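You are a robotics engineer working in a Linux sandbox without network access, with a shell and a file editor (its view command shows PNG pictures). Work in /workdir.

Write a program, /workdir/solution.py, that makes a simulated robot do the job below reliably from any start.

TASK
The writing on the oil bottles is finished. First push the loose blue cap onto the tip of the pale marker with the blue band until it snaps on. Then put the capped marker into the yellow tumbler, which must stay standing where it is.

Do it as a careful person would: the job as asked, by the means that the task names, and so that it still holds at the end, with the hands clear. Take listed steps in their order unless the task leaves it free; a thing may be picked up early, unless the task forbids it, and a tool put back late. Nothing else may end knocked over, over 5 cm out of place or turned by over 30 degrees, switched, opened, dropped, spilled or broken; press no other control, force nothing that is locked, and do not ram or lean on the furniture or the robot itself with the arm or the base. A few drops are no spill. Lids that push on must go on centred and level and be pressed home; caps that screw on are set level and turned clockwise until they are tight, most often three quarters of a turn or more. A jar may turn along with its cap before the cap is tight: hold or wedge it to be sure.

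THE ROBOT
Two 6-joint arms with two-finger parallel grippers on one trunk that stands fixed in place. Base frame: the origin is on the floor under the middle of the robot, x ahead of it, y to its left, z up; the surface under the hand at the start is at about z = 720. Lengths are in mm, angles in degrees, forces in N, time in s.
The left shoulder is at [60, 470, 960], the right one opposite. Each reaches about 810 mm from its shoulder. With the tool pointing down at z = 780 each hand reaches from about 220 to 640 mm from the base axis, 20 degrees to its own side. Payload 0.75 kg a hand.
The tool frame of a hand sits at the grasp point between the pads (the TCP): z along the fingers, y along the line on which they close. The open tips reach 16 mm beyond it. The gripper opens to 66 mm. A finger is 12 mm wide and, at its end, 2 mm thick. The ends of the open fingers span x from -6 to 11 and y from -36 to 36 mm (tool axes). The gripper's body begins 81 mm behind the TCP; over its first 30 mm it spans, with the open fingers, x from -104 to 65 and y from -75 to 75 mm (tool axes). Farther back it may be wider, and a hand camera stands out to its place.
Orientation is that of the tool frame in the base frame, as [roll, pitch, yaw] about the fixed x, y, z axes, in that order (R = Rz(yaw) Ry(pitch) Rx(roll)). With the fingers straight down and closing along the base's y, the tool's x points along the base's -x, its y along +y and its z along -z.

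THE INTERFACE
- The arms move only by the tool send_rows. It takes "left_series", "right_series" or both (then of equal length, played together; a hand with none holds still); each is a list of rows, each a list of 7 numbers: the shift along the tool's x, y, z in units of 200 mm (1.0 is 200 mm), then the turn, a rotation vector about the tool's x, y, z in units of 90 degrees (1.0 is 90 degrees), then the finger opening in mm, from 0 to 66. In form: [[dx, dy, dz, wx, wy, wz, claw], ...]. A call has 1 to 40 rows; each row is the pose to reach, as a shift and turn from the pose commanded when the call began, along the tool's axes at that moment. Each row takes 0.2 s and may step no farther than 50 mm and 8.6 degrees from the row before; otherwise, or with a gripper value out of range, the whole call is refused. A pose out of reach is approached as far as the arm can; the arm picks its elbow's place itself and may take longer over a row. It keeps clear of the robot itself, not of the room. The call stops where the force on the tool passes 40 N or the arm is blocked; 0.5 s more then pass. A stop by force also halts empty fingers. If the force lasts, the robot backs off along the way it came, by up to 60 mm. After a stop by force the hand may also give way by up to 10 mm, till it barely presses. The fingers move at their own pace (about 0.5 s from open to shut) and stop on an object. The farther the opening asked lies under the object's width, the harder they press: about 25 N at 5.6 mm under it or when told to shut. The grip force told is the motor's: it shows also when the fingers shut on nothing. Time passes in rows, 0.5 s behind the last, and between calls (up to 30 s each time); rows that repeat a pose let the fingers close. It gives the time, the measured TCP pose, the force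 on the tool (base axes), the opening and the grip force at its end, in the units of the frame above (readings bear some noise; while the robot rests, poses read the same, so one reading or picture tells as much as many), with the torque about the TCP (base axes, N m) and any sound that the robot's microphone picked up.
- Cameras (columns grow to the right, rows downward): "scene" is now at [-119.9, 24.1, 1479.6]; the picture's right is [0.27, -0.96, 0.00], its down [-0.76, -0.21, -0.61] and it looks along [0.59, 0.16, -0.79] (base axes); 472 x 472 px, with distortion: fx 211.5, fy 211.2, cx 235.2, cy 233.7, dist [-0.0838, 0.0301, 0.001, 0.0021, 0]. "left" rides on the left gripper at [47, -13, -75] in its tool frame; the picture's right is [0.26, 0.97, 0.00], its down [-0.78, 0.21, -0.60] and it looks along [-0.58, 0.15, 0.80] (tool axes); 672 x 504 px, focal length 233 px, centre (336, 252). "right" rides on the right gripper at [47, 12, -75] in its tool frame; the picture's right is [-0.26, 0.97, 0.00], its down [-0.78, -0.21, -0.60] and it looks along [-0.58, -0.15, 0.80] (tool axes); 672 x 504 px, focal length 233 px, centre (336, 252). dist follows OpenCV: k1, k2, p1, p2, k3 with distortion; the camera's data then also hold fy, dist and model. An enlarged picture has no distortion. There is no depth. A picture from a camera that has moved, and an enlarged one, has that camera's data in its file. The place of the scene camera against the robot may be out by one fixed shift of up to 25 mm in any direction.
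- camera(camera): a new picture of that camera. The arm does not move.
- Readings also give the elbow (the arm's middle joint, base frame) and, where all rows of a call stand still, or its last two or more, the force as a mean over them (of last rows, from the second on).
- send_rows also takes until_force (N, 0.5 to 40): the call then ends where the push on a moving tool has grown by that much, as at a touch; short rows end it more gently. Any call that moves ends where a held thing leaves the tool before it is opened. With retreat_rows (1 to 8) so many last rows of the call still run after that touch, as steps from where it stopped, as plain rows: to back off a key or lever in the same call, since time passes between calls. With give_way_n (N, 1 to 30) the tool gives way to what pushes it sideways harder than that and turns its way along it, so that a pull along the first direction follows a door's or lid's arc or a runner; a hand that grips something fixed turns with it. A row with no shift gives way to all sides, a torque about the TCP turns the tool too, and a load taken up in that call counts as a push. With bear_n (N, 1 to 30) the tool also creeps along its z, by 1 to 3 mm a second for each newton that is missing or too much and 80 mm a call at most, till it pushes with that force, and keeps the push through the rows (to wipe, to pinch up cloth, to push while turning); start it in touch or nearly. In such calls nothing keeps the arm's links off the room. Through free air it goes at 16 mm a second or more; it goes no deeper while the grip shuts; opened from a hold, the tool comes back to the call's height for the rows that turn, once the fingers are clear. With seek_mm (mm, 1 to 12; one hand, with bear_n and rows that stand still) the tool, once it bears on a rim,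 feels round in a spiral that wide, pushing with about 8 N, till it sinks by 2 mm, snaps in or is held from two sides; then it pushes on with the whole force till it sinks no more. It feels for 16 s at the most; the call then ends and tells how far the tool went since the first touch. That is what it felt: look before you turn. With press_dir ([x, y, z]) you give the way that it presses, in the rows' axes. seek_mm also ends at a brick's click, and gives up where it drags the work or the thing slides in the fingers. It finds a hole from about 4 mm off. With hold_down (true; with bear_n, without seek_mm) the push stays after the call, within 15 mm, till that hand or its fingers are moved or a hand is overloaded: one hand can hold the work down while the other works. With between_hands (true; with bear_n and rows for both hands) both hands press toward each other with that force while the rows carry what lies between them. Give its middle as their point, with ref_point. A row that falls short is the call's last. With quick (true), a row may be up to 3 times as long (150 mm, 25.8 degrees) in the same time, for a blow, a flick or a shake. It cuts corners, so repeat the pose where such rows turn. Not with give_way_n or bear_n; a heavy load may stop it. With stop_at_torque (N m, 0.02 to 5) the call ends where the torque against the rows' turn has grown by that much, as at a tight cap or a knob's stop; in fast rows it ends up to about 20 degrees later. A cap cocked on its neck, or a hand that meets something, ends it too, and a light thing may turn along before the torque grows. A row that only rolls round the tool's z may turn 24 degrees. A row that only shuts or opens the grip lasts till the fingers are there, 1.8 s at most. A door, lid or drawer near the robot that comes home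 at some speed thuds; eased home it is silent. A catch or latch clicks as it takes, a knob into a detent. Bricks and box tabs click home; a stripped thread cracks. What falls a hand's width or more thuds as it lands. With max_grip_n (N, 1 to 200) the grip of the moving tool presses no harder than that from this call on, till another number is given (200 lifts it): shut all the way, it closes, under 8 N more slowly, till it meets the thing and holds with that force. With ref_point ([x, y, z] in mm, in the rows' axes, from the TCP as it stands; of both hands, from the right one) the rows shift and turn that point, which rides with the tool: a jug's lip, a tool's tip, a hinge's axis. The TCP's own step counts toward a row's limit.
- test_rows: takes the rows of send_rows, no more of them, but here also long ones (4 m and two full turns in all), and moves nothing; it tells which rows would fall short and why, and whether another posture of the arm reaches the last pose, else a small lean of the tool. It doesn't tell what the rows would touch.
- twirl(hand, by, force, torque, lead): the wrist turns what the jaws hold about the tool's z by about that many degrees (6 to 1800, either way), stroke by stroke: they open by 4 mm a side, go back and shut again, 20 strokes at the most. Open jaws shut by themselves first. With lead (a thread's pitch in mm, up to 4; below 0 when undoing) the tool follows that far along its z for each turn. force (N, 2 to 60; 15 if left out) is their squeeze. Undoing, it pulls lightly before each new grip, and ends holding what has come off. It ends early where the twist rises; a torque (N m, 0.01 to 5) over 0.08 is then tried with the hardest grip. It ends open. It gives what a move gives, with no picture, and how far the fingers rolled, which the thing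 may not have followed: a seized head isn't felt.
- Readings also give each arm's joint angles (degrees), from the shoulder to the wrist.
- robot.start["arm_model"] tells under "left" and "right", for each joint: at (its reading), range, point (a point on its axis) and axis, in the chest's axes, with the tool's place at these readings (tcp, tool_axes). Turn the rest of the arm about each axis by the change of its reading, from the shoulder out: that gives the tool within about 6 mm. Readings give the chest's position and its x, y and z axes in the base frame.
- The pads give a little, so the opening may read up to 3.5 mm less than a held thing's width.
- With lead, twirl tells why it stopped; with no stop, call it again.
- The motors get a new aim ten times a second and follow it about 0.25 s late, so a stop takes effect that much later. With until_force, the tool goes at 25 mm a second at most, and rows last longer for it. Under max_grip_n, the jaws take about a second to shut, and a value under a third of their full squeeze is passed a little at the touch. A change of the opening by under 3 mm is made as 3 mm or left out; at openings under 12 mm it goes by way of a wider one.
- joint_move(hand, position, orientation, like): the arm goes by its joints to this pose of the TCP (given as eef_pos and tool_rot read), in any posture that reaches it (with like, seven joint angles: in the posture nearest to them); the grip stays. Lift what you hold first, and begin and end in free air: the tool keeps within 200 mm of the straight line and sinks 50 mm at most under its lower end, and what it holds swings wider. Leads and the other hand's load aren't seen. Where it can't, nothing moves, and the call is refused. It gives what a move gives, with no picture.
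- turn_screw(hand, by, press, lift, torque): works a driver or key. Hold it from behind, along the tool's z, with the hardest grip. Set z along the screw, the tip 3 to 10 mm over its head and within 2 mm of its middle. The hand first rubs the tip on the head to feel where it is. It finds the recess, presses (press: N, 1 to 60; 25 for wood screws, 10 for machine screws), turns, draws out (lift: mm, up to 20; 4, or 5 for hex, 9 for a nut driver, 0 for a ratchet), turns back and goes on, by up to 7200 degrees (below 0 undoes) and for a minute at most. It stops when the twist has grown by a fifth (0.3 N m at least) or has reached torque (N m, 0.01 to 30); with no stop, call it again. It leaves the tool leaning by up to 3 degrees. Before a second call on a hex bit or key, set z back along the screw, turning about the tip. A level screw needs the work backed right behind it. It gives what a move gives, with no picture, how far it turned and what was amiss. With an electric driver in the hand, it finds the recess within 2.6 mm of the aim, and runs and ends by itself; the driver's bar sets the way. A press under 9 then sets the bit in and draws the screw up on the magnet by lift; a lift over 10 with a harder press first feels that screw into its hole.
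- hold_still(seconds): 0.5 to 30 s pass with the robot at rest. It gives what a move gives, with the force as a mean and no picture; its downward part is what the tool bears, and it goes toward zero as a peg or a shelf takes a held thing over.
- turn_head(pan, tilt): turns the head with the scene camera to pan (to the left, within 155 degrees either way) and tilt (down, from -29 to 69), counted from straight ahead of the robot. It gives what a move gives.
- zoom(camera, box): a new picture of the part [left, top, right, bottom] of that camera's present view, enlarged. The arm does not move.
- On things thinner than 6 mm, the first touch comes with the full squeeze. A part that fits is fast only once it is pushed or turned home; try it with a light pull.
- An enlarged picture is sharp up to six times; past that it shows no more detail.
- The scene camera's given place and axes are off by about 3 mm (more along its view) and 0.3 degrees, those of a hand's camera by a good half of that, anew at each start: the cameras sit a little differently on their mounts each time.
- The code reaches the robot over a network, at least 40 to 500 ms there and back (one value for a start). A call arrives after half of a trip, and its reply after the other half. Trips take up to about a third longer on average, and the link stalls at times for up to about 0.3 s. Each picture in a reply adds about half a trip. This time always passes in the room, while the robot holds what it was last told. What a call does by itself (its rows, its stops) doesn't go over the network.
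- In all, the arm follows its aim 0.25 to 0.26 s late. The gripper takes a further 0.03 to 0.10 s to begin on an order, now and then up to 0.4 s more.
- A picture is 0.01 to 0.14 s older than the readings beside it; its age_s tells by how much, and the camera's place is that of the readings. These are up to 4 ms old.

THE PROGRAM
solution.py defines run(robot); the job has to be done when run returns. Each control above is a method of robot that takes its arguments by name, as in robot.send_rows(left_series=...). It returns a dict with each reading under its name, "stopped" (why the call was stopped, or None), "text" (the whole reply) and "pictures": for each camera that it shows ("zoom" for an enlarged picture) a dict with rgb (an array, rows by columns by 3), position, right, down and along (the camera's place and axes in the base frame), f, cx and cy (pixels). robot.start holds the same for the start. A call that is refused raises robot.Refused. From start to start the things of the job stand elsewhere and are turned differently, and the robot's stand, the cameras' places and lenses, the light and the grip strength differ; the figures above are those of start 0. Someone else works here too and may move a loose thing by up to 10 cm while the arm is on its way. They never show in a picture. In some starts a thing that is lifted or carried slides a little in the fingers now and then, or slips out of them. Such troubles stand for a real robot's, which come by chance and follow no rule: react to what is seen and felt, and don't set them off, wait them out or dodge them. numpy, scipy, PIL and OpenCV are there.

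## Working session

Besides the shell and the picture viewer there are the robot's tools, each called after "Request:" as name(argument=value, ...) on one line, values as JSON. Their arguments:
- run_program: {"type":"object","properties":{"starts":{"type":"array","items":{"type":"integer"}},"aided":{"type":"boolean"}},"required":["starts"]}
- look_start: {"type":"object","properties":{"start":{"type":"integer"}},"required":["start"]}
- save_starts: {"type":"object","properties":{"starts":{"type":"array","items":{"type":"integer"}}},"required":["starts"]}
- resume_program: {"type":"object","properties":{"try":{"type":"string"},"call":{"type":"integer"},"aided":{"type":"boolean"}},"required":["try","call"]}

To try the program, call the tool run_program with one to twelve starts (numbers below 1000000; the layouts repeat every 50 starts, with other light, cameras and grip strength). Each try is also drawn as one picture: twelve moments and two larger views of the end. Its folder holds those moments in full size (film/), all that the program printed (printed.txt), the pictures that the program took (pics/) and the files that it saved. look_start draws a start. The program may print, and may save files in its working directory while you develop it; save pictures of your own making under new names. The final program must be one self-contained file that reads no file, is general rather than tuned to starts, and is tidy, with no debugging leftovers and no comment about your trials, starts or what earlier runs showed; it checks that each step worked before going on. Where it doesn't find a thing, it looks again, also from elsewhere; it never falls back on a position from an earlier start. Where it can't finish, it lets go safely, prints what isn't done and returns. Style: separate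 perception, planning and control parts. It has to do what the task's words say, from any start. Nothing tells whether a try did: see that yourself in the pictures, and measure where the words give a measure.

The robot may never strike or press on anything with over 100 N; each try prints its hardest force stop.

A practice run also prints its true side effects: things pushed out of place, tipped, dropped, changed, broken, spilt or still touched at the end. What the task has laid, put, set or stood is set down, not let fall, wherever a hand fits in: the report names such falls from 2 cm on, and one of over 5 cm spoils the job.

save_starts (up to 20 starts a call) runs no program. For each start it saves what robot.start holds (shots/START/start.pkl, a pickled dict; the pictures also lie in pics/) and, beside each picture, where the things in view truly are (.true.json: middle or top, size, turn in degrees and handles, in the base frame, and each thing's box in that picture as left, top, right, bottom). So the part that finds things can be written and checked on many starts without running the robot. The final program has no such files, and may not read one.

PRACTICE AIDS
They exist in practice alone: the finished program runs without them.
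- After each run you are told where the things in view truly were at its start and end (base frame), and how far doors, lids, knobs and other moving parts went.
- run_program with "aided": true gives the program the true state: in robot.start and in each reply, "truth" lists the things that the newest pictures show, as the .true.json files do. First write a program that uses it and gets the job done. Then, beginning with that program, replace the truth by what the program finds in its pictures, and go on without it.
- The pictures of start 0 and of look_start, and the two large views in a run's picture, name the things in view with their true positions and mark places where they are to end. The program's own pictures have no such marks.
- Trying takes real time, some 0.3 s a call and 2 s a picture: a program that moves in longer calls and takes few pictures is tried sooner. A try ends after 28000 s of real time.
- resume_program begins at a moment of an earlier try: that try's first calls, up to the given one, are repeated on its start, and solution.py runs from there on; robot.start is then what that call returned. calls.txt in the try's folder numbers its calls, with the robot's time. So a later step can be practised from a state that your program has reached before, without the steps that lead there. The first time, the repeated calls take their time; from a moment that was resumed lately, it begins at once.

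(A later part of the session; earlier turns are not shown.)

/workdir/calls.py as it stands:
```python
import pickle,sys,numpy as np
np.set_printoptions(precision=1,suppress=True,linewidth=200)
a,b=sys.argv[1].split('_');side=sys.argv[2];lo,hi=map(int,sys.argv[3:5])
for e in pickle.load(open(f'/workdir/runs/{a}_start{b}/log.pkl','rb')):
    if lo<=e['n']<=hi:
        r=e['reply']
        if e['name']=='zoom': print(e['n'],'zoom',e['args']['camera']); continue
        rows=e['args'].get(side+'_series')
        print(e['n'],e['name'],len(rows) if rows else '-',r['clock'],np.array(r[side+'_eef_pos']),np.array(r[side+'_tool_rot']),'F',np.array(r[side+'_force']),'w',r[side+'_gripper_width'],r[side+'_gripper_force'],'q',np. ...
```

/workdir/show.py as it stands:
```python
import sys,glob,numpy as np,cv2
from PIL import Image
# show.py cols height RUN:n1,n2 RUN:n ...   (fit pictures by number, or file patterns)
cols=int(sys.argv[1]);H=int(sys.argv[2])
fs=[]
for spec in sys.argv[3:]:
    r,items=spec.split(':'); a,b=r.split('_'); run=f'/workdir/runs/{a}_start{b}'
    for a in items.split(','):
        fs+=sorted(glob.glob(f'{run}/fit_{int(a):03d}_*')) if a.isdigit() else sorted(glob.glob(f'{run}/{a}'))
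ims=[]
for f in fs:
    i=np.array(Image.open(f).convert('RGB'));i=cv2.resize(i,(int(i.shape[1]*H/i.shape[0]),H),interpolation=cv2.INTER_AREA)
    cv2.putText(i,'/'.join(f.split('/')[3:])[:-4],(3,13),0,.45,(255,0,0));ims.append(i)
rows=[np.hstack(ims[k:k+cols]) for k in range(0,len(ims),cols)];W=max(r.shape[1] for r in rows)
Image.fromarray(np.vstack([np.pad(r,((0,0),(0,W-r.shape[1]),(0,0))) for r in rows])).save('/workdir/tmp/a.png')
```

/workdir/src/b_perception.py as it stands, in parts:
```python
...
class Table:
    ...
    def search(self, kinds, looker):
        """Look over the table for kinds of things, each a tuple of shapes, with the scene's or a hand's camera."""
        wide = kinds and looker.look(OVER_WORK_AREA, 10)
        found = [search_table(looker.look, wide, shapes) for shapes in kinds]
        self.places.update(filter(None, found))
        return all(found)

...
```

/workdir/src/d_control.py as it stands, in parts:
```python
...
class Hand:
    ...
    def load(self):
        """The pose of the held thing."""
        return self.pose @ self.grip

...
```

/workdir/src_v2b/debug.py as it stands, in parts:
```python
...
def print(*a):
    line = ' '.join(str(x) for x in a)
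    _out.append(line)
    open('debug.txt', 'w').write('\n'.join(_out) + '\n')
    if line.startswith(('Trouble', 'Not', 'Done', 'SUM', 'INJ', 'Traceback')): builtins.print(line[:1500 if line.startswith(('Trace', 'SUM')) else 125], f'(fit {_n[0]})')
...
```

View /workdir/tmp/a.png

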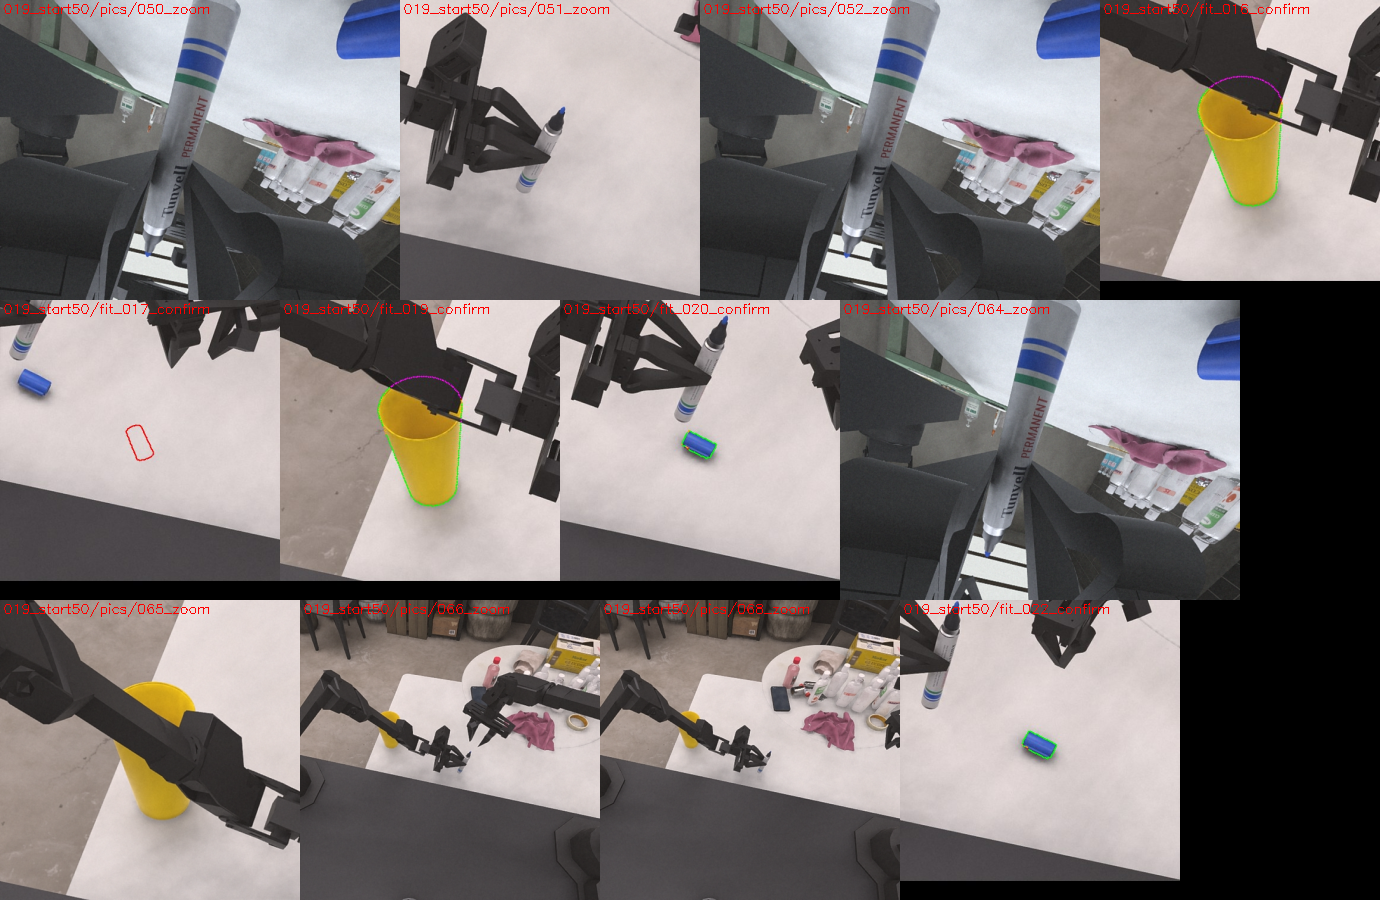

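```bash
cd /workdir && sed -n 1,400p runs/019_start61/debug.txt | grep -v "offsets \(left\|right\)\|ends\|confirm" | cut -c1-330
```

```text
INJ 61 ['weak']
  fit 1 gauge ['tumbler', 'marker', 'cap'] agree [[185, 103, 0], [121, 102, 0], [69, 53, 68]] differ [[15, 7, 0], [15, 7, 0], [2, 1, 4]]
survey 20 {'tumbler': array([473.2,  37.3, 790.7]), 'marker': array([388. ,  53.7, 729. ]), 'cap': array([ 377. , -125.6,  738. ])}
fetch cap cost 0.0
  fit 4 sight ['cap'] agree [[114]] differ [[0]]
  fit 5 sight ['cap'] agree [[108]] differ [[15]]
  at [ 0.6  1.1  0.2  0.  -0.  -0.2] 30.0
  fit 6 find_grip ['cap'] agree [[104]] differ [[10]]
  grip right [-0.   0.1 -0.2 -0.5  0.2 -0.8] [ 0.9 -0.1 -2.3] [-0.1 -0.5 57.3] 18.5
fetch marker cost inf
  move cost 1.4 left
  move cost 4.6 right
  fit 9 sight ['marker'] agree [[90]] differ [[1]]
  fit 10 sight ['marker'] agree [[131]] differ [[0]]
  at [ 1.9 -2.3 -7.   0.4  0.4  0.3] 30.9
  fit 11 find_grip ['marker'] agree [[122]] differ [[4]]
  grip left [ 2.7 -1.  -0.6 -0.5 -0.6 -0. ] [112.6   1.   55.2] [-53.9  -0.5 -19.3] 16.2
  fit 12 find_grip ['marker'] agree [[120]] differ [[2]]
  grip left [-0.1 -0.  -0.  -0.   0.   0. ] [112.6   1.   55.2] [-53.9  -0.5 -19.3] 16.2
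  fit 13 watch ['marker'] agree [[79], [121]] differ [[2], [2]]
   left grip step [-1.  -0.1  0.1 -0.   0.4  0. ] offsets [-0.2 -0.6 -0.2 -1.7  1.2 -0.4 -9.2  2.7  3.1]
  rear [337.3  73.8 750.9] [ 0.4 57.3  1.1]
fetch marker cost 2.2
  fit 16 sight ['marker', 'tumbler'] agree [[134, 65], [101, 148]] differ [[7, 22], [2, 23]]
  fit 17 sight ['marker'] agree [[177]] differ [[5]]
  at [-2.1  0.8 -4.1 -0.  -0.4  0.1] 30.2
   >> 60 send_rows stopped in row 6 (left hand): the held thing left the tool; the commanded pose is now the measured one []
Trouble: the left hand was stopped: stopped in row 6 (left hand): the held thing left the tool; the commanded pose is now the measured one
  fit 18 find_grip ['cap'] agree [[105]] differ [[8]]
  grip right [-0.2 -0.1 -0.2 -0.1  0.2  0.7] [ 1.1 -0.  -2.6] [-0.3 -0.6 57.3] 18.5
survey 20 {'tumbler': array([473.1,  37.3, 790.7]), 'marker': array([353.2,   6.9, 729. ])}
fetch marker cost 4.3
  move cost 1.9 left
  move cost 0.9 right
  fit 22 sight ['marker', 'tumbler'] agree [[110, 71], [72, 118]] differ [[0, 6], [4, 19]]
  fit 23 sight ['marker'] agree [[97]] differ [[8]]
  at [-3.   2.9 -3.2 -0.3 -0.1 -0.3] 29.8
  fit 24 find_grip ['marker'] agree [[62]] differ [[8]]
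  grip left [-1.5 -0.4  1.2 -0.1  0.3  0.1] [-82.4  -0.4  92.8] [ 42.4   0.1 -38.6] 16.2
  fit 25 find_grip ['marker'] agree [[64]] differ [[10]]
  grip left [-0.  -0.   0.7  0.   0.1  0.1] [-81.9  -0.4  92.4] [ 42.3   0.  -38.7] 16.2
  fit 26 watch ['marker'] agree [[90], [66]] differ [[8], [8]]
   left grip step [ 0.1  0.3  0.2  0.2 -0.   0. ] offsets [-0.  -0.3  0.2 -1.5  1.2 -0.6 -7.6  4.3  2.1]
  rear [377.8 109.4 759.3] [28.6 49.7  0.2]
fetch marker cost 1.1
  fit 29 sight ['marker', 'tumbler'] agree [[138, 55], [100, 102]] differ [[3, 12], [0, 8]]
  fit 30 sight ['marker'] agree [[178]] differ [[10]]
  at [-1.   0.4 -4.6 -0.2  0.  -0. ] 29.4
   >> 106 send_rows stopped in row 6 (left hand): the held thing left the tool; the commanded pose is now the measured one []
Trouble: the left hand was stopped: stopped in row 6 (left hand): the held thing left the tool; the commanded pose is now the measured one
  fit 31 find_grip ['cap'] agree [[103]] differ [[12]]
  grip right [-0.2 -0.  -0.2  0.   0.2 -0.1] [ 1.3  0.  -2.8] [-0.6 -0.5 57.3] 18.5
survey 20 {'tumbler': array([473.1,  37.2, 790.7]), 'marker': array([348.8,  36.5, 729. ])}
fetch marker cost 1.4
  fit 35 sight ['marker', 'tumbler'] agree [[132, 54], [97, 94]] differ [[7, 13], [3, 9]]
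  fit 36 sight ['marker'] agree [[172]] differ [[11]]
  at [-0.3  1.1 -4.2 -0.2 -0.1  0.1] 29.6
  fit 37 find_grip ['marker'] agree [[160]] differ [[4]]
  grip left [ 0.9 -0.1  3.4  0.2 -1.3  0. ] [-47.9  -0.1   5.8] [56.7 -0.2  8. ] 16.2
  fit 38 find_grip ['marker'] agree [[111]] differ [[5]]
  grip left [ 3.  -0.4  2.1 -0.4 -3.4 -0. ] [-45.4  -0.6   3.1] [56.2  0.2 11.4] 16.2
stand [ 332.  -125.6  720. ] [ -5.6   5.6 -56.7]
  fit 39 watch ['marker'] agree [[73], [109]] differ [[4], [6]]
   left grip step [-0.2  0.   0.   0.   0.1 -0. ] offsets [-0.1 -0.6  0.4 -1.3  0.4  0.1 -7.9  3.2  1.7]
  rear [ 332.1 -129.2  734.1] [ -3.8   3.8 -57. ]
  fit 40 find_grip ['cap'] agree [[102]] differ [[8]]
  grip right [-0.1 -0.2  2.3  0.1  0.3 -0.7] [ 1.3  0.2 -0.5] [-0.9 -0.5 57.3] 18.5
  fit 41 watch ['marker', 'cap'] agree [[70, 71], [106, 71], [43, 100]] differ [[13, 3], [6, 3], [10, 5]]
   left grip step [-1.1 -0.2  0.1 -0.1  1.1  0. ] offsets [-0.1 -0.6  0.4 -1.5  0.4 -0.1 -7.7  2.5  1.1]
   right grip step [-0.   0.1  0.1  0.2 -0.  -0.6] offsets [  0.9  -0.1   0.5  -4.7  -1.9   0.9 -18.8  -0.4  -0.6]
  mouth [  2.4  -5.6 -27.8] tilt [-1.4  0.6]
  rear [ 336.8 -128.   721.2] [ -6.1   5.9 -56.7]
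  fit 42 watch ['marker', 'cap'] agree [[71, 66], [97, 88], [37, 101]] differ [[11, 3], [10, 10], [22, 7]]
   left grip step [ 0.4 -0.8 -0.2 -0.4 -0.   0. ] offsets [-0.  -0.5  0.4 -1.6  0.5  0.  -7.9  2.6  0.9]
   right grip step [ 0.2 -0.1  0.1 -0.1 -0.3 -1.3] offsets [  0.9  -0.1   0.5  -4.6  -2.    0.7 -18.6  -0.5  -0.6]
  mouth [-0.8  1.7 -9.9] tilt [ 0.2 -0.5]
  rear [ 337.4 -127.5  721.2] [ -5.6   5.9 -56.7]
  fit 43 watch ['loosely capped marker'] agree [[111], [188], [128]] differ [[6], [33], [15]]
   left grip step [ 1.6 -0.2 -0.1  0.1 -1.1 -0.2] offsets [-0.1 -0.6  0.4 -1.5  0.4 -0.1 -7.6  2.2  1.3]
  rear [ 336.8 -127.2  721.8] [ -6.6   6.6 -56.5]
INJ no press
Trouble: the cap did not snap on
  fit 44 find_grip ['loosely capped marker'] agree [[186]] differ [[26]]
  fit 45 find_grip ['marker'] agree [[98]] differ [[43]]
  grip left [-0.1 -0.2  0.2 -0.3  0.4  1.1] [-45.7  -0.2   4.8] [56.5  0.   9.8] 16.2
survey 20 {'tumbler': array([473.1,  37.2, 790.7])}
  fit 47 find_grip ['loosely capped marker'] agree [[194]] differ [[20]]
  fit 48 find_grip ['marker'] agree [[96]] differ [[39]]
  grip left [-0.   0.4 -0.   0.2 -0.  -2.1] [-45.7  -0.5   5. ] [56.5  0.2  9.7] 16.2
stand [ 332.  -125.6  720. ] [ -0.    8.  -56.7]
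  fit 49 watch ['loosely capped marker'] agree [[110], [193]] differ [[7], [21]]
   left grip step [ 0.1  0.1 -0.1  0.2 -0.2 -1.2] offsets [-0.  -0.6  0.4 -1.4  0.2 -0.7 -7.5  2.1  1.5]
  rear [ 335.6 -125.3  742.3] [ -0.3   8.5 -56.7]
  fit 50 watch ['loosely capped marker'] agree [[99], [181], [124]] differ [[9], [28], [11]]
   left grip step [ 0.8  0.5  0.   0.5 -0.9  4.2] offsets [-0.  -0.6  0.4 -1.2  0.1 -0.6 -7.4  2.2  1.6]
  rear [ 336.4 -127.4  721.4] [  0.1   8.3 -56.7]
INJ no press
Trouble: the cap did not snap on
  fit 51 find_grip ['cap'] agree [[110]] differ [[7]]
  grip right [-0.5  0.4 -0.8  0.5  0.3 -3.6] [ 3.4 -0.2 -2.6] [-0.4  0.3 57.3] 19.1
survey 20 {'tumbler': array([473.1,  37.2, 790.7])}
  fit 53 find_grip ['marker'] agree [[154]] differ [[7]]
  grip left [-0.2 -0.1 -0.1 -0.   0.2 -0. ] [-46.   -0.4   5.8] [56.7  0.1  8.6] 16.2
  fit 54 watch ['marker'] agree [[108], [157]] differ [[1], [2]]
   left grip step [ 0.1  0.1 -0.   0.1 -0.1 -0. ] offsets [-0.  -0.6  0.5 -1.4  0.6 -0.5 -8.9  1.5  2.1]
  rear [374.  106.7 760.7] [28.6 49.6 -0.4]
fetch marker cost 1.3
  fit 57 sight ['marker', 'tumbler'] agree [[139, 66], [99, 123]] differ [[10, 9], [4, 16]]
  fit 58 sight ['marker'] agree [[173]] differ [[6]]
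  at [-0.4  0.4 -4.4 -0.4 -0.1 -0. ] 29.6
  fit 59 find_grip ['marker'] agree [[173]] differ [[3]]
  grip left [-1.  -0.3  2.9 -0.6  0.8  0.2] [-57.   -0.4  -2.4] [55.4  0.  14.8] 16.2
  fit 60 find_grip ['marker'] agree [[132]] differ [[7]]
  grip left [-1.8 -1.1  3.5 -1.3  1.9  0.1] [-53.   -0.6  -3.5] [54.7  0.2 17. ] 16.2
stand [ 332.  -125.6  720. ] [ -5.6   5.6 -56.7]
  fit 61 watch ['marker'] agree [[75], [131]] differ [[7], [9]]
   left grip step [ 0.1  0.   0.   0.  -0.   0. ] offsets [-0.1 -0.8  0.7 -1.3  0.4  0.2 -7.4  2.2  1.9]
  rear [ 336.  -128.3  736.9] [ -4.1   4.  -57. ]
  fit 62 find_grip ['cap'] agree [[109]] differ [[9]]
  grip right [-0.5  0.  -0.5 -0.1  0.5  0.2] [ 3.8 -0.  -3.1] [-0.8  0.1 57.3] 19.1
  fit 63 watch ['marker', 'cap'] agree [[71, 70], [122, 82], [58, 109]] differ [[15, 3], [17, 6], [10, 6]]
   left grip step [ 0.9  0.8  0.1  0.4 -0.5  0. ] offsets [-0.  -0.7  0.7 -1.6  0.3 -0.3 -7.1  1.7  1.7]
   right grip step [ 0.2  0.   0.2  0.1 -0.2  0.1] offsets [  1.   -0.1   0.4  -4.4  -1.7  -0.7 -18.   -1.   -0.4]
  mouth [ -6.2   2.4 -34.6] tilt [ 0.9 -0.2]
  rear [ 335.  -129.3  721.2] [ -6.1   5.6 -56.7]
  fit 64 watch ['marker', 'cap'] agree [[71, 64], [130, 89], [48, 111]] differ [[11, 4], [17, 10], [14, 5]]
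   left grip step [ 0.2 -0.2  0.  -0.1 -0.  -0. ] offsets [-0.  -0.7  0.7 -1.6  0.3 -0.2 -7.2  1.7  1.6]
   right grip step [ 0.  -0.  -0.  -0.1 -0.1  0.1] offsets [  1.   -0.1   0.3  -4.5  -1.6  -0.7 -17.8  -0.8  -0.4]
  mouth [ 0.9 -0.2 -9.5] tilt [0.1 0. ]
  rear [ 335.2 -129.3  720.8] [ -6.2   5.6 -56.7]
  fit 65 watch ['loosely capped marker'] agree [[113], [208], [125]] differ [[5], [32], [24]]
   left grip step [-0.5 -0.1 -0.2  0.   0.   1. ] offsets [-0.1 -0.7  0.7 -1.6  0.3 -0.4 -7.1  1.6  1.9]
  rear [ 334.9 -129.4  721.8] [ -6.3   5.5 -56.7]
   F 6 [ 0.1 -0.   0.  -0.   0.1  0.1] [3.7, 2.5, 6.0] [-0.9, -0.1, 1.3]
   F 9 [ 0.1  0.   0.2 -0.1  0.1  0.1] [11.1, 8.6, 12.7] [-0.5, 0.7, 1.2]
   F 12 [ 0.1 -0.5  0.2 -0.1  0.1 -0. ] [11.0, 7.7, 16.3] [-0.6, 0.0, 1.4]
   F 15 [ 0.1 -0.7  0.3 -0.1  0.1  0.1] [10.8, 6.5, 19.4] [-1.2, 1.6, 1.6]
   F 18 [ 0.2 -0.8  0.3 -0.1  0.2 -0. ] [10.2, 6.8, 20.1] [-0.5, 0.7, 2.1]
   >> 251 send_rows None ['heard: snap']
   F 21 [ 0.7 -1.9  1.4  0.   0.2 -0. ] [13.2, 8.4, 25.6] [-0.1, 0.7, 0.8]
  fit 66 find_grip ['capped marker'] agree [[220]] differ [[14]]
  grip left [-0.1  0.5  0.   0.4  0.   0.6] [-53.3  -0.9  -2.6] [54.9  0.5 16.4] 16.2
  fit 67 watch ['capped marker'] agree [[107], [228]] differ [[9], [10]]
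   left grip step [-0.  -0.   0.  -0.   0.1 -0. ] offsets [ 0.  -0.7  0.7 -1.1  0.5 -0.3 -6.8  2.7  1.6]
  rear [347.5  53.1 753.1] [  0.6  -0.3 -57.3]
fetch capped marker cost 0.0
  fit 70 sight ['capped marker', 'tumbler'] agree [[132, 89], [101, 154]] differ [[6, 16], [2, 16]]
  fit 71 sight ['capped marker'] agree [[190]] differ [[24]]
  at [ 1.1 -0.6  0.5  0.1  0.2 -0. ] 30.2
  fit 72 find_grip ['capped marker'] agree [[175]] differ [[18]]
  grip left [-3.2  0.   0.6 -0.9 -0.1 -0.1] [ 4.6 -0.3  3.7] [19.7 -0.9 53.8] 18.5
  fit 74 find_grip ['capped marker'] agree [[164]] differ [[22]]
  grip left [-0.3  0.1  1.9  0.6 -0.4  2. ] [ 5.5 -0.4  5.4] [20.1 -0.3 53.7] 18.5
stow [  4.   -6.9 -56.7] [ 13.1 -24.  -50.3] gap 13.989392076675859
  fit 75 watch ['capped marker', 'tumbler'] agree [[69, 171], [158, 105]] differ [[3, 19], [23, 0]]
   left grip step [ 0.2 -0.   0.1 -0.  -0.1  0.3] offsets [ 0.1 -0.6  0.6 -1.4  1.1 -0.8 -8.   1.7  2. ]
  rear [478.9  33.5 887.5] [  4.1  -6.  -56.8]
  fit 76 watch ['capped marker', 'tumbler'] agree [[22, 158], [139, 119]] differ [[36, 21], [24, 22]]
   left grip step [ 0.3 -0.1  0.3 -0.  -0.1 -0.1] offsets [ 0.2 -0.6  0.6 -1.6  1.2 -1.2 -7.7  1.7  2. ]
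  rear [476.3  29.5 790.1] [  3.3  -7.  -56.8]
blue 476.1923985069383
Done: the capped marker stands in the tumbler.
SUM force ['21'] [' snap'] worst [(0.7, (45, 'find_grip')), (0.71, (48, 'find_grip'))] ['blue 476.']
```

```bash
cd /workdir && python calls.py 019_61 left 50 62;  python calls.py 019_61 left 24 36; grep -h "^  at" runs/01[6789]*/debug.txt | python -c "
import sys,re,numpy as np
v=np.array([np.array(re.search(r'\[(.*?)\]',l).group(1).split(),float) for l in sys.stdin])
print(len(v),np.percentile(v[:,:3],[0,2,5,10,25,50,75,90,98,100],axis=0).round(1))"; grep -H "^  at" runs/01[678]*/debug.txt | awk '{gsub(/[\[\]]/," "); if ($5<-2.4) print}'
```

```text
50 send_rows 9 76.3 [332.4  -5.9 897.1] [170.3  -0.5  89.4] F [  5.7 -13.4   2.6] w 40.1 0.1 q [ 63.4  40.3  60.6  -9.2  75.4 -25.2] 
51 zoom scene
52 zoom scene
53 zoom left
54 zoom left
55 send_rows 16 82.4 [352.7  -6.9 765.6] [170.   -0.4  88.8] F [-2.4  6.  -2.6] w 40.1 0.1 q [ 61.6  52.4  64.1 -10.4  59.3 -24.6] 
56 zoom left
57 send_rows 7 85.3 [353.8  -6.6 739.7] [170.5   0.1  88.8] F [ 2.7 -4.3 -1.3] w 40.1 0.0 q [ 61.3  55.2  63.9  -9.9  56.5 -24.9] 
58 send_rows 5 87.0 [355.1  -8.5 738.1] [170.2   0.4  88.4] F [  8.  -16.5   2.9] w 30.2 0.5 q [ 61.3  55.5  63.6 -10.   56.  -25.1] 
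59 send_rows 4 88.6 [354.7  -8.4 738.3] [170.3   0.5  88.5] F [-3.7  7.9 -0.7] w 16.2 32.7 q [ 61.3  55.5  63.6  -9.9  56.  -25.1] 
60 send_rows 7 90.8 [351.6  -5.  777.2] [170.3   0.1  88.6] F [-6.5 12.4  0.3] w 0.0 22.7 q [ 61.4  50.6  65.2  -9.7  59.7 -25.4] stopped in row 6 (left hand): the held thing left 
61 hold_still - 92.0 [351.7  -5.2 777.4] [170.3   0.1  88.6] F [-5.1 11.9 -0.4] w 0.0 22.9 q [ 61.4  50.6  65.2  -9.7  59.7 -25.4] 
62 hold_still - 93.3 [351.8  -5.4 777.5] [170.3   0.1  88.6] F [-4.7  9.2 -0.2] w 0.0 23.3 q [ 61.4  50.6  65.1  -9.7  59.7 -25.4] 
24 send_rows 17 30.8 [390.  112.9 906.7] [-180.     0.   -91.2] F [ 6.6 -6.8 -1. ] w 39.9 0.0 q [ 47.3  29.3  77.3   0.   73.3 136. ] 
25 zoom scene
26 zoom scene
27 zoom left
28 send_rows 11 35.2 [399.9 124.8 760.8] [-177.9  -19.1  -93.2] F [-1.4  1.3 -0.2] w 39.9 0.0 q [ 39.7  36.9  98.8  25.9  33.7 106.5] 
29 zoom left
30 send_rows 7 37.9 [404.  115.8 735.4] [-178.2  -19.   -93.1] F [-7.7  7.3  1.8] w 39.9 0.2 q [ 40.3  41.6  95.7  26.7  32.4 106. ] 
31 send_rows 4 39.5 [404.2 115.2 734.7] [-178.1  -19.2  -93.4] F [ 2.2 -0.9  1.9] w 40.3 0.8 q [ 40.2  41.8  95.7  27.2  32.1 105.3] 
32 send_rows 4 41.1 [404.  115.2 734.7] [-178.2  -19.1  -93. ] F [-1.1  1.8  1.7] w 40.1 0.1 q [ 40.3  41.8  95.6  27.   32.2 105.8] 
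33 send_rows 4 42.8 [404.  115.3 734.7] [-178.1  -19.2  -93.1] F [-1.7  1.6  3.5] w 40.1 0.4 q [ 40.3  41.7  95.7  27.1  32.1 105.7] 
34 send_rows 6 44.7 [404.9 114.5 734.7] [-177.9  -19.3  -93.5] F [-6.1  8.  11.6] w 30.9 2.2 q [ 40.2  41.8  95.5  27.3  32.1 105.1] 
35 send_rows 4 46.3 [404.1 113.5 734.9] [-177.9  -19.2  -93.6] F [-5.8  5.1  0.6] w 16.4 32.2 q [ 40.4  41.8  95.5  27.   32.1 105.4] 
36 send_rows 7 48.5 [403.3 121.8 770.2] [-178.2  -18.9  -93.5] F [-2.   1.4  1.3] w 16.2 31.8 q [ 39.7  36.5  97.2  24.5  36.  107.8] 
242 [[-3.2 -2.9 -8.7]
 [-2.7 -2.1 -6.2]
 [-1.6 -1.8 -5.2]
 [-1.1 -1.2 -4.3]
 [-0.6 -0.6 -3.2]
 [ 0.   0.2 -1. ]
 [ 0.5  0.8  0.1]
 [ 1.   1.2  1. ]
 [ 2.2  2.   1.8]
 [ 2.7  2.9  2.2]]
runs/016_start4/debug.txt:  at  -0.9  1.2 -3.1 -0.1 -0.1  0.   30.0
runs/017_start51/debug.txt:  at   0.2  0.7 -4.8 -0.3 -0.   0.1  30.4
runs/017_start52/debug.txt:  at  -0.4  0.9 -3.1 -0.2 -0.3  0.2  30.1
runs/017_start52/debug.txt:  at  -0.8 -0.1 -4.5  0.1  0.  -0.3  30.1
runs/017_start53/debug.txt:  at  -0.9  0.2 -3.7 -0.2 -0.3 -0.   30.2
runs/017_start57/debug.txt:  at  -1.9  2.2 -8.7 -0.4 -0.3  0.1  30.0
runs/017_start59/debug.txt:  at   1.3 -0.1 -3.2 -0.1 -0.2  0.   30.1
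runs/017_start60/debug.txt:  at  -0.8  0.5 -2.6  0.  -0.1  0.1  30.1
runs/017_start61/debug.txt:  at   1.9 -2.1 -7.2  0.3  0.2  0.1  30.4
runs/017_start61/debug.txt:  at  -1.7  1.3 -4.  -0.3 -0.2  0.1  30.4
runs/018_start62/debug.txt:  at  -0.6  1.4 -5.1 -0.4 -0.3 -0.2  29.4
runs/018_start63/debug.txt:  at  -0.2  0.3 -3.4 -0.2 -0.1  0.4  30.2
runs/018_start66/debug.txt:  at  -2.9 -2.4 -3.4  0.2 -0.2 -0.2  30.2
runs/018_start66/debug.txt:  at  -1.4  0.9 -3.1 -0.  -0.2 -0.1  29.9
runs/018_start67/debug.txt:  at  -0.3  0.9 -2.9 -0.  -0.3 -0.2  30.1
```

```bash
cd /workdir && cat > tmp/e30.py <<'E'
import glob,re,numpy as np,pickle,sys
np.set_printoptions(precision=1,suppress=True,linewidth=200)
from scipy.spatial.transform import Rotation as R
rows=[]
for d in sorted(glob.glob(sys.argv[1])):
    try: log=pickle.load(open(d+'/log.pkl','rb'))
    except Exception: continue
    t=open(d+'/debug.txt').read().split('\n')
    # closing calls: rows with opening 0 after 30
    closes=[]
    for i,e in enumerate(log):
        if e['name']=='send_rows':
            for side in ('left','right'):
                r=e['args'].get(side+'_series')
                if r and r[0][6]==0 and len(r)==4:
                    p=log[i-1]; pr=p['args'].get(side+'_series') if p['name']=='send_rows' else None
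                    if pr and pr[0][6]==30: closes.append((side,p,log[i-2]))
    ats=[i for i,l in enumerate(t) if l.startswith('  at ')]
    if len(ats)!=len(closes): continue
    for i,(side,p,pp) in zip(ats,closes):
        prev=[l for l in t[max(0,i-4):i] if 'sight' in l][-1]
        if "['marker']" not in prev: continue
        at=np.array(re.search(r'\[(.*?)\]',t[i]).group(1).split(),float)
        g=[l for l in t[i+1:i+5] if l.startswith('  grip')]
        if g:
            st,pos,ax=[np.array(x.split(),float) for x in re.findall(r'\[(.*?)\]',g[0])]
            depth=16-(pos[2]+(1.5-pos[0])*ax[2]/ax[0])
        else: depth=np.nan; st=np.zeros(6)
        r=p['reply']; M=R.from_euler('xyz',r[side+'_tool_rot'],degrees=True).as_matrix()
        q=np.delete(r[side+'_joint angles'],2)
        rows.append((depth,d[5:],side,at[:3],st[0],np.array([np.degrees(np.arcsin(M[2,0])),np.degrees(np.arcsin(M[2,1]))]),np.array(r[side+'_force']),np.array(pp['reply'][side+'_eef_pos'])[2]-r[side+'_eef_pos'][2],q[1:3]))
rows.sort(key=lambda r:np.nan_to_num(r[0],nan=-9))
for r in rows: print('%.1f'%r[0],r[1],r[2],'at',r[3],'step %.1f'%r[4],'lean,roll',r[5],'F',r[6],'moved %.1f'%r[7],r[8])
E
python tmp/e30.py 'runs/01[6789]*'
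```

```text
nan 017_start56 left at [ 1.9 -0.8 -1.7] step 0.0 lean,roll [19.7 -0.7] F [ 5.3 -3.6 -1.9] moved 2.3 [42.5 93.2]
-0.3 017_start57 left at [-1.9  2.2 -8.7] step 0.5 lean,roll [-0.5  0.3] F [-12.8  17.4   4.1] moved -3.0 [55.6 63. ]
-0.2 017_start61 left at [ 1.9 -2.1 -7.2] step 3.1 lean,roll [19.1 -1.9] F [-3.3  7.  13.1] moved 0.2 [41.9 95.5]
0.1 018_start66 right at [-2.9 -2.4 -3.4] step -1.4 lean,roll [-42.5   0.6] F [-6.4 -9.   5.1] moved 0.4 [56.  73.3]
1.4 018_start66 left at [-1.4  0.9 -3.1] step 0.3 lean,roll [8.5 4.9] F [-1.9  2.7  0.5] moved 1.3 [51.1 72.4]
1.4 017_start61 left at [-1.7  1.3 -4. ] step -0.2 lean,roll [-0.2 10. ] F [  8.2 -16.1   3. ] moved 1.2 [55.8 62.9]
2.0 019_start53 left at [-3.  -1.2 -3.6] step 0.5 lean,roll [-20.2  -1.4] F [ 2.1 -3.4 -0.9] moved 0.0 [56.2 64.1]
2.1 017_start53 left at [-0.9  0.2 -3.7] step 5.6 lean,roll [ 5.7 -0.7] F [ 3.9 -6.8  2.3] moved 0.5 [45.4 84.6]
2.3 018_start16 right at [-3.2 -2.5 -2.1] step -0.0 lean,roll [-42.1  -0.3] F [ 0.9  1.3 -1.1] moved 0.0 [56.5 72.1]
2.8 017_start51 left at [ 0.2  0.7 -4.8] step 0.1 lean,roll [8.5 1.7] F [-1.  -1.3  3.6] moved 0.2 [51.1 72.9]
2.9 018_start67 left at [-0.3  0.9 -2.9] step 5.0 lean,roll [ 6.4 -1.9] F [-3.5  6.7 -0.8] moved 1.8 [41.8 92.4]
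3.0 019_start51 left at [-0.1 -0.1 -5.1] step 2.2 lean,roll [8.2 1.5] F [-8.5 11.3  2.9] moved 0.0 [50.9 73.2]
3.1 019_start62 left at [-2.3  1.1 -4.8] step 0.7 lean,roll [-0.2  0.1] F [-8.7 12.5  2.6] moved -0.3 [46.1 82.4]
3.1 019_start54 left at [-0.3  1.2 -1.9] step 0.1 lean,roll [5. 9.] F [ 4.1 -7.9 -0.6] moved 2.3 [56.5 61.1]
3.2 019_start62 left at [ 0.1  1.5 -5.5] step 1.0 lean,roll [ 7.  -0.4] F [ 3.7 -5.2  6.6] moved -0.1 [52.7 69. ]
3.3 019_start57 left at [-1.6  1.7 -5.8] step 0.8 lean,roll [-0.4  0.2] F [ 11.  -13.9   2.8] moved 0.3 [55.8 63.1]
3.3 018_start63 left at [-0.2  0.3 -3.4] step 0.9 lean,roll [13.3 -2.8] F [ 6.  -9.   1.2] moved 1.7 [59.6 55.9]
3.5 018_start62 left at [-0.6  1.4 -5.1] step 0.6 lean,roll [ 7.  -0.3] F [-0.4  0.2  3.8] moved 0.4 [52.8 68.8]
3.8 019_start63 left at [-0.3  0.9 -3.6] step 1.2 lean,roll [ 5.7 -2.1] F [ 4.3 -7.2  2.7] moved 0.6 [54.  66.4]
3.8 019_start62 left at [-2.7  0.8 -4.6] step 1.3 lean,roll [2.2 0.6] F [-3.8  5.6  1.9] moved 0.8 [50.1 74.3]
3.8 019_start62 left at [-0.6  0.3 -3.6] step 0.9 lean,roll [7.2 0.1] F [ 1.7 -6.5  4.3] moved 1.0 [50.1 74.4]
4.1 019_start53 left at [ 0.2  0.4 -3.1] step 2.6 lean,roll [ 7.9 -0.8] F [-0.9  1.2  0. ] moved 0.6 [50.4 74.1]
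4.1 019_start53 left at [ 0.   0.3 -3.9] step 0.5 lean,roll [ 5.8 -0.5] F [ 5.7 -6.7  2.4] moved 0.5 [45.3 84.9]
4.4 017_start52 left at [-0.4  0.9 -3.1] step 2.9 lean,roll [ 4.5 -0.4] F [-9.8 10.2  1.1] moved 1.2 [44.7 86. ]
4.6 017_start59 left at [ 1.3 -0.1 -3.2] step 0.7 lean,roll [ 6.4 -0.1] F [-9.2 13.3 -0.2] moved 2.7 [51.4 71.5]
4.7 016_start0 left at [-0.5  0.6 -2.3] step 4.4 lean,roll [6.2 0.2] F [-0.1 -0.8  0.2] moved 3.4 [53.2 68.6]
4.7 019_start53 left at [-2.6 -1.6 -3.2] step 0.6 lean,roll [-0.2 -1.6] F [ 2.7 -5.1 -0.7] moved 2.5 [47.7 79.5]
4.8 019_start52 left at [-0.2  0.9 -2.5] step 0.1 lean,roll [ 4.6 -0.2] F [ 6.9 -9.4  0.6] moved 1.1 [44.6 86.2]
5.0 018_start55 left at [ 1.2 -0.2 -2.1] step 0.3 lean,roll [ 6.2 -0.1] F [ 0.3  0.1 -0.2] moved 3.4 [52.7 69.7]
5.0 019_start52 left at [-0.6  0.9 -2.6] step 0.5 lean,roll [ 3.4 -0.7] F [ 2.9 -4.  -1.8] moved 2.8 [45.2 84.9]
5.1 017_start60 left at [-0.8  0.5 -2.6] step 0.9 lean,roll [-2.2 -2.1] F [-6.1  5.6 -0.1] moved 1.5 [55.  64.1]
5.1 017_start55 left at [-0.2  0.4 -1.6] step 0.1 lean,roll [6.3 0.1] F [ 3.5 -4.5 -1.9] moved 3.8 [53.  69.1]
5.3 019_start59 left at [ 0.1 -0.1 -2.2] step 0.2 lean,roll [ 6.4 -0.1] F [ 2.  -3.1  0.4] moved 3.2 [51.6 71.3]
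5.3 019_start60 left at [ 0.3 -0.2 -2.2] step 0.7 lean,roll [-2.1 -2.2] F [-6.   6.7  1. ] moved 3.5 [54.7 64.6]
5.4 017_start50 left at [ 0.3  0.  -2.1] step 0.0 lean,roll [6.6 0.6] F [ 2.2 -0.7  2.9] moved 2.7 [52.4 70.3]
5.6 016_start4 left at [-0.9  1.2 -3.1] step 1.8 lean,roll [-2.7 -2.2] F [-2.7  3.6 -0.4] moved 1.5 [55.6 62.9]
5.7 019_start55 left at [-0.6  0.3 -2. ] step 0.7 lean,roll [ 6.2 -0. ] F [ 1.1 -0.6 -1.3] moved 3.3 [53.1 69. ]
5.7 019_start50 left at [-0.9  1.9 -2.3] step 0.4 lean,roll [6.3 0.8] F [ 4.8 -4.6 -1.6] moved 2.5 [52.5 70. ]
5.9 017_start54 left at [-1.4  1.1 -2.1] step 0.3 lean,roll [-2.9 -1. ] F [ 10.7 -13.6  -2.2] moved 1.7 [55.2 63.6]
6.2 016_start8 left at [ 0.1  0.2 -0.9] step 1.6 lean,roll [ 4.2 -1.2] F [ 4.5 -7.9  0.9] moved 4.0 [42.  91.9]
6.4 018_start56 left at [ 0.4  0.2 -2.2] step 2.4 lean,roll [19.3 -0.2] F [-7.7  6.6 -1.1] moved 2.8 [42.6 93.1]
6.5 018_start100 left at [-0.4 -0.5 -0.9] step 0.3 lean,roll [6.3 1.6] F [ 3.4 -7.6  0.9] moved 3.1 [52.4 70.3]
6.5 018_start16 left at [ 0.7  0.5 -1.3] step 0.7 lean,roll [4.7 0.6] F [ 5.9 -8.  -0.9] moved 4.7 [56.1 62.1]
6.5 018_start58 left at [ 0.6 -0.8 -0.3] step 1.6 lean,roll [10.9 -2.7] F [-4.9  9.   0.1] moved 4.8 [45.4 85.7]
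6.6 018_start58 left at [-0.1 -1.5 -1. ] step -0.1 lean,roll [11.3 -2.6] F [ 0.3  0.7 -0.9] moved 4.1 [53.9 66.4]
6.7 019_start54 left at [ 0.5  0.9 -0.8] step -0.1 lean,roll [-2.7 -1.1] F [ 0.9 -1.3 -0.6] moved 3.7 [55.2 63.8]
6.7 018_start56 left at [ 0.8 -1.9  2.1] step 2.3 lean,roll [9.3 8.7] F [ 4.5 -7.8 -3. ] moved 7.7 [50.4 74.7]
6.8 018_start64 left at [ 0.7  1.2 -1.5] step 1.2 lean,roll [ 8.4 -0.3] F [-1.   2.7 -1. ] moved 3.7 [53.2 68.1]
6.8 018_start68 left at [-0.1  0.4 -0.9] step 0.3 lean,roll [ 6.2 -2.9] F [-3.5  4.4 -0.5] moved 4.1 [50.3 74.1]
7.1 018_start65 left at [-1.4  0.7 -1.3] step 2.1 lean,roll [10.7 -0.1] F [ 6.1 -8.6 -2.2] moved 3.2 [53.9 67.2]
7.2 016_start3 left at [-0.4  0.5 -1.1] step 1.5 lean,roll [ 6.4 -1.5] F [ 5.2 -4.  -0.3] moved 4.0 [45.6 84.4]
7.4 017_start58 left at [ 0.6  0.9 -0.6] step 0.9 lean,roll [5.7 3.2] F [-0.2  1.3 -1.7] moved 4.1 [54.3 65.8]
7.6 017_start58 left at [ 0.7  1.8 -0.1] step 2.2 lean,roll [10.8 -2.7] F [-4.1  7.3 -1.2] moved 4.6 [45.6 85.3]
```

```bash
cd /workdir && awk '/fit 21[5-9] |fit 22[0-9] |fit 28[0-9] /{p=6} p>0{print; p--}' runs/019_start50/debug.txt | grep -v "offsets\|rear" | cut -c1-150 | head -70; python show.py 4 280 019_50:84,85,219,220,282,285,287,290
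```

```text
  fit 215 confirm ['cap'] agree [[69]] differ [[7]]
  fit 216 sight ['cap', 'tumbler'] agree [[140, 0], [0, 31]] differ [[15, 0], [0, 0]]
  fit 217 sight ['cap'] agree [[142]] differ [[19]]
  at [-0.5  0.5 -0.3 -0.1  0.   0. ] 30.0
  fit 218 find_grip ['cap'] agree [[117]] differ [[16]]
  grip right [ 0.9  0.4  0.7 -0.1 -0.5 -2.2] [18.1  1.  15. ] [-53.7  -0.4 -19.9] 20.1
  fit 219 find_grip ['cap'] agree [[122]] differ [[17]]
  grip right [-0.1  0.2 -0.1  0.4  0.1 -0.3] [18.3  1.1 14.8] [-53.9  -0.5 -19.5] 20.1
  fit 220 watch ['cap'] agree [[25], [122]] differ [[3], [16]]
   ends True facing 0.59 ratio 0.56
Trouble: the cap is held the other way round
  fit 221 confirm ['tumbler'] agree [[149]] differ [[16]]
survey 25 {'tumbler': array([393. , 243.7, 790.6])}
  fit 222 find_grip ['cap'] agree [[108]] differ [[28]]
  grip right [-0.8 -0.9 -0.5 -3.   2.4 -2.6] [-15.7   0.5   1.3] [52.5  1.4 22.9] 20.1
  fit 223 watch ['cap'] agree [[19], [110]] differ [[3], [28]]
   ends False facing 0.62 ratio 0.71
fetch cap cost 4.7
  move cost 2.6 left
  fit 224 confirm ['tumbler'] agree [[149]] differ [[16]]
  fit 225 confirm ['cap'] agree [[65]] differ [[12]]
  fit 226 sight ['cap'] agree [[130]] differ [[28]]
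  fit 227 sight ['cap'] agree [[140]] differ [[17]]
   ends False facing 0.55 ratio 0.75
  at [-0.1  1.5 -0.9 -0.   0.   0. ] 30.4
  fit 228 find_grip ['cap'] agree [[113]] differ [[19]]
  grip right [-3.6 -2.2 -0.8 -1.2  2.  -2.6] [18.   2.7  0.1] [-53.3  -1.5  21.1] 18.6
   ends False facing 0.68 ratio 0.41
Trouble: the cap is held the other way round
  fit 229 confirm ['tumbler'] agree [[149]] differ [[16]]
survey 25 {'tumbler': array([393. , 243.7, 790.6])}
  fit 230 find_grip ['cap'] agree [[120]] differ [[2]]
  grip right [-0.8  1.2  0.3 -0.9  1.2 -4.8] [-15.7   2.2  12. ] [ 53.1   0.  -21.5] 18.6
   ends True facing 0.69 ratio 0.38
  fit 231 watch ['cap'] agree [[29], [124]] differ [[1], [2]]
  fit 280 sight ['cap', 'tumbler'] agree [[123, 0], [0, 57]] differ [[34, 0], [0, 0]]
  fit 281 sight ['cap'] agree [[123]] differ [[40]]
  at [ 0.6  0.3  0.6 -0.  -0.1  0.1] 29.6
  fit 282 find_grip ['cap'] agree [[118]] differ [[28]]
  grip right [ 0.8  0.2 -0.8  5.9  0.2  3.6] [-17.9   0.7   7.4] [57.   2.6 -5.4] 20.1
   ends True facing 0.44 ratio 1.04
Trouble: the cap is held the other way round
  fit 283 confirm ['tumbler'] agree [[148]] differ [[17]]
survey 25 {'tumbler': array([393. , 243.7, 790.6])}
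  fit 284 find_grip ['cap'] agree [[123]] differ [[20]]
  grip right [-0.3 -1.9  0.  -2.2  1.8 -1.2] [18.1  1.2  5.6] [-57.1  -0.    4.2] 20.1
   ends False facing 0.40 ratio 0.93
  fit 285 watch ['cap'] agree [[38], [120]] differ [[3], [21]]
   ends True facing 0.63 ratio 0.66
   ends False facing 0.39 ratio 0.92
Trouble: the cap is held the other way round
  fit 286 confirm ['tumbler'] agree [[151]] differ [[14]]
survey 25 {'tumbler': array([393. , 243.7, 790.6])}
  fit 287 find_grip ['cap'] agree [[121]] differ [[19]]
  grip right [-0.9 -0.7  0.2  3.7  1.6  0.5] [-17.7   0.7   7.2] [56.9  3.  -6.2] 20.1
   ends True facing 0.45 ratio 1.11
Trouble: the cap is held the other way round
  fit 288 confirm ['tumbler'] agree [[149]] differ [[16]]
survey 25 {'tumbler': array([393. , 243.7, 790.6])}
  fit 289 find_grip ['cap'] agree [[121]] differ [[20]]
  grip right [-0.2 -2.4  0.2 -2.7  1.6 -0.4] [18.1  1.3  5.4] [-57.1  -0.3   4.6] 20.1
   ends False facing 0.41 ratio 0.91
  fit 290 watch ['cap'] agree [[33], [121]] differ [[4], [21]]
   ends True facing 0.61 ratio 0.68
```

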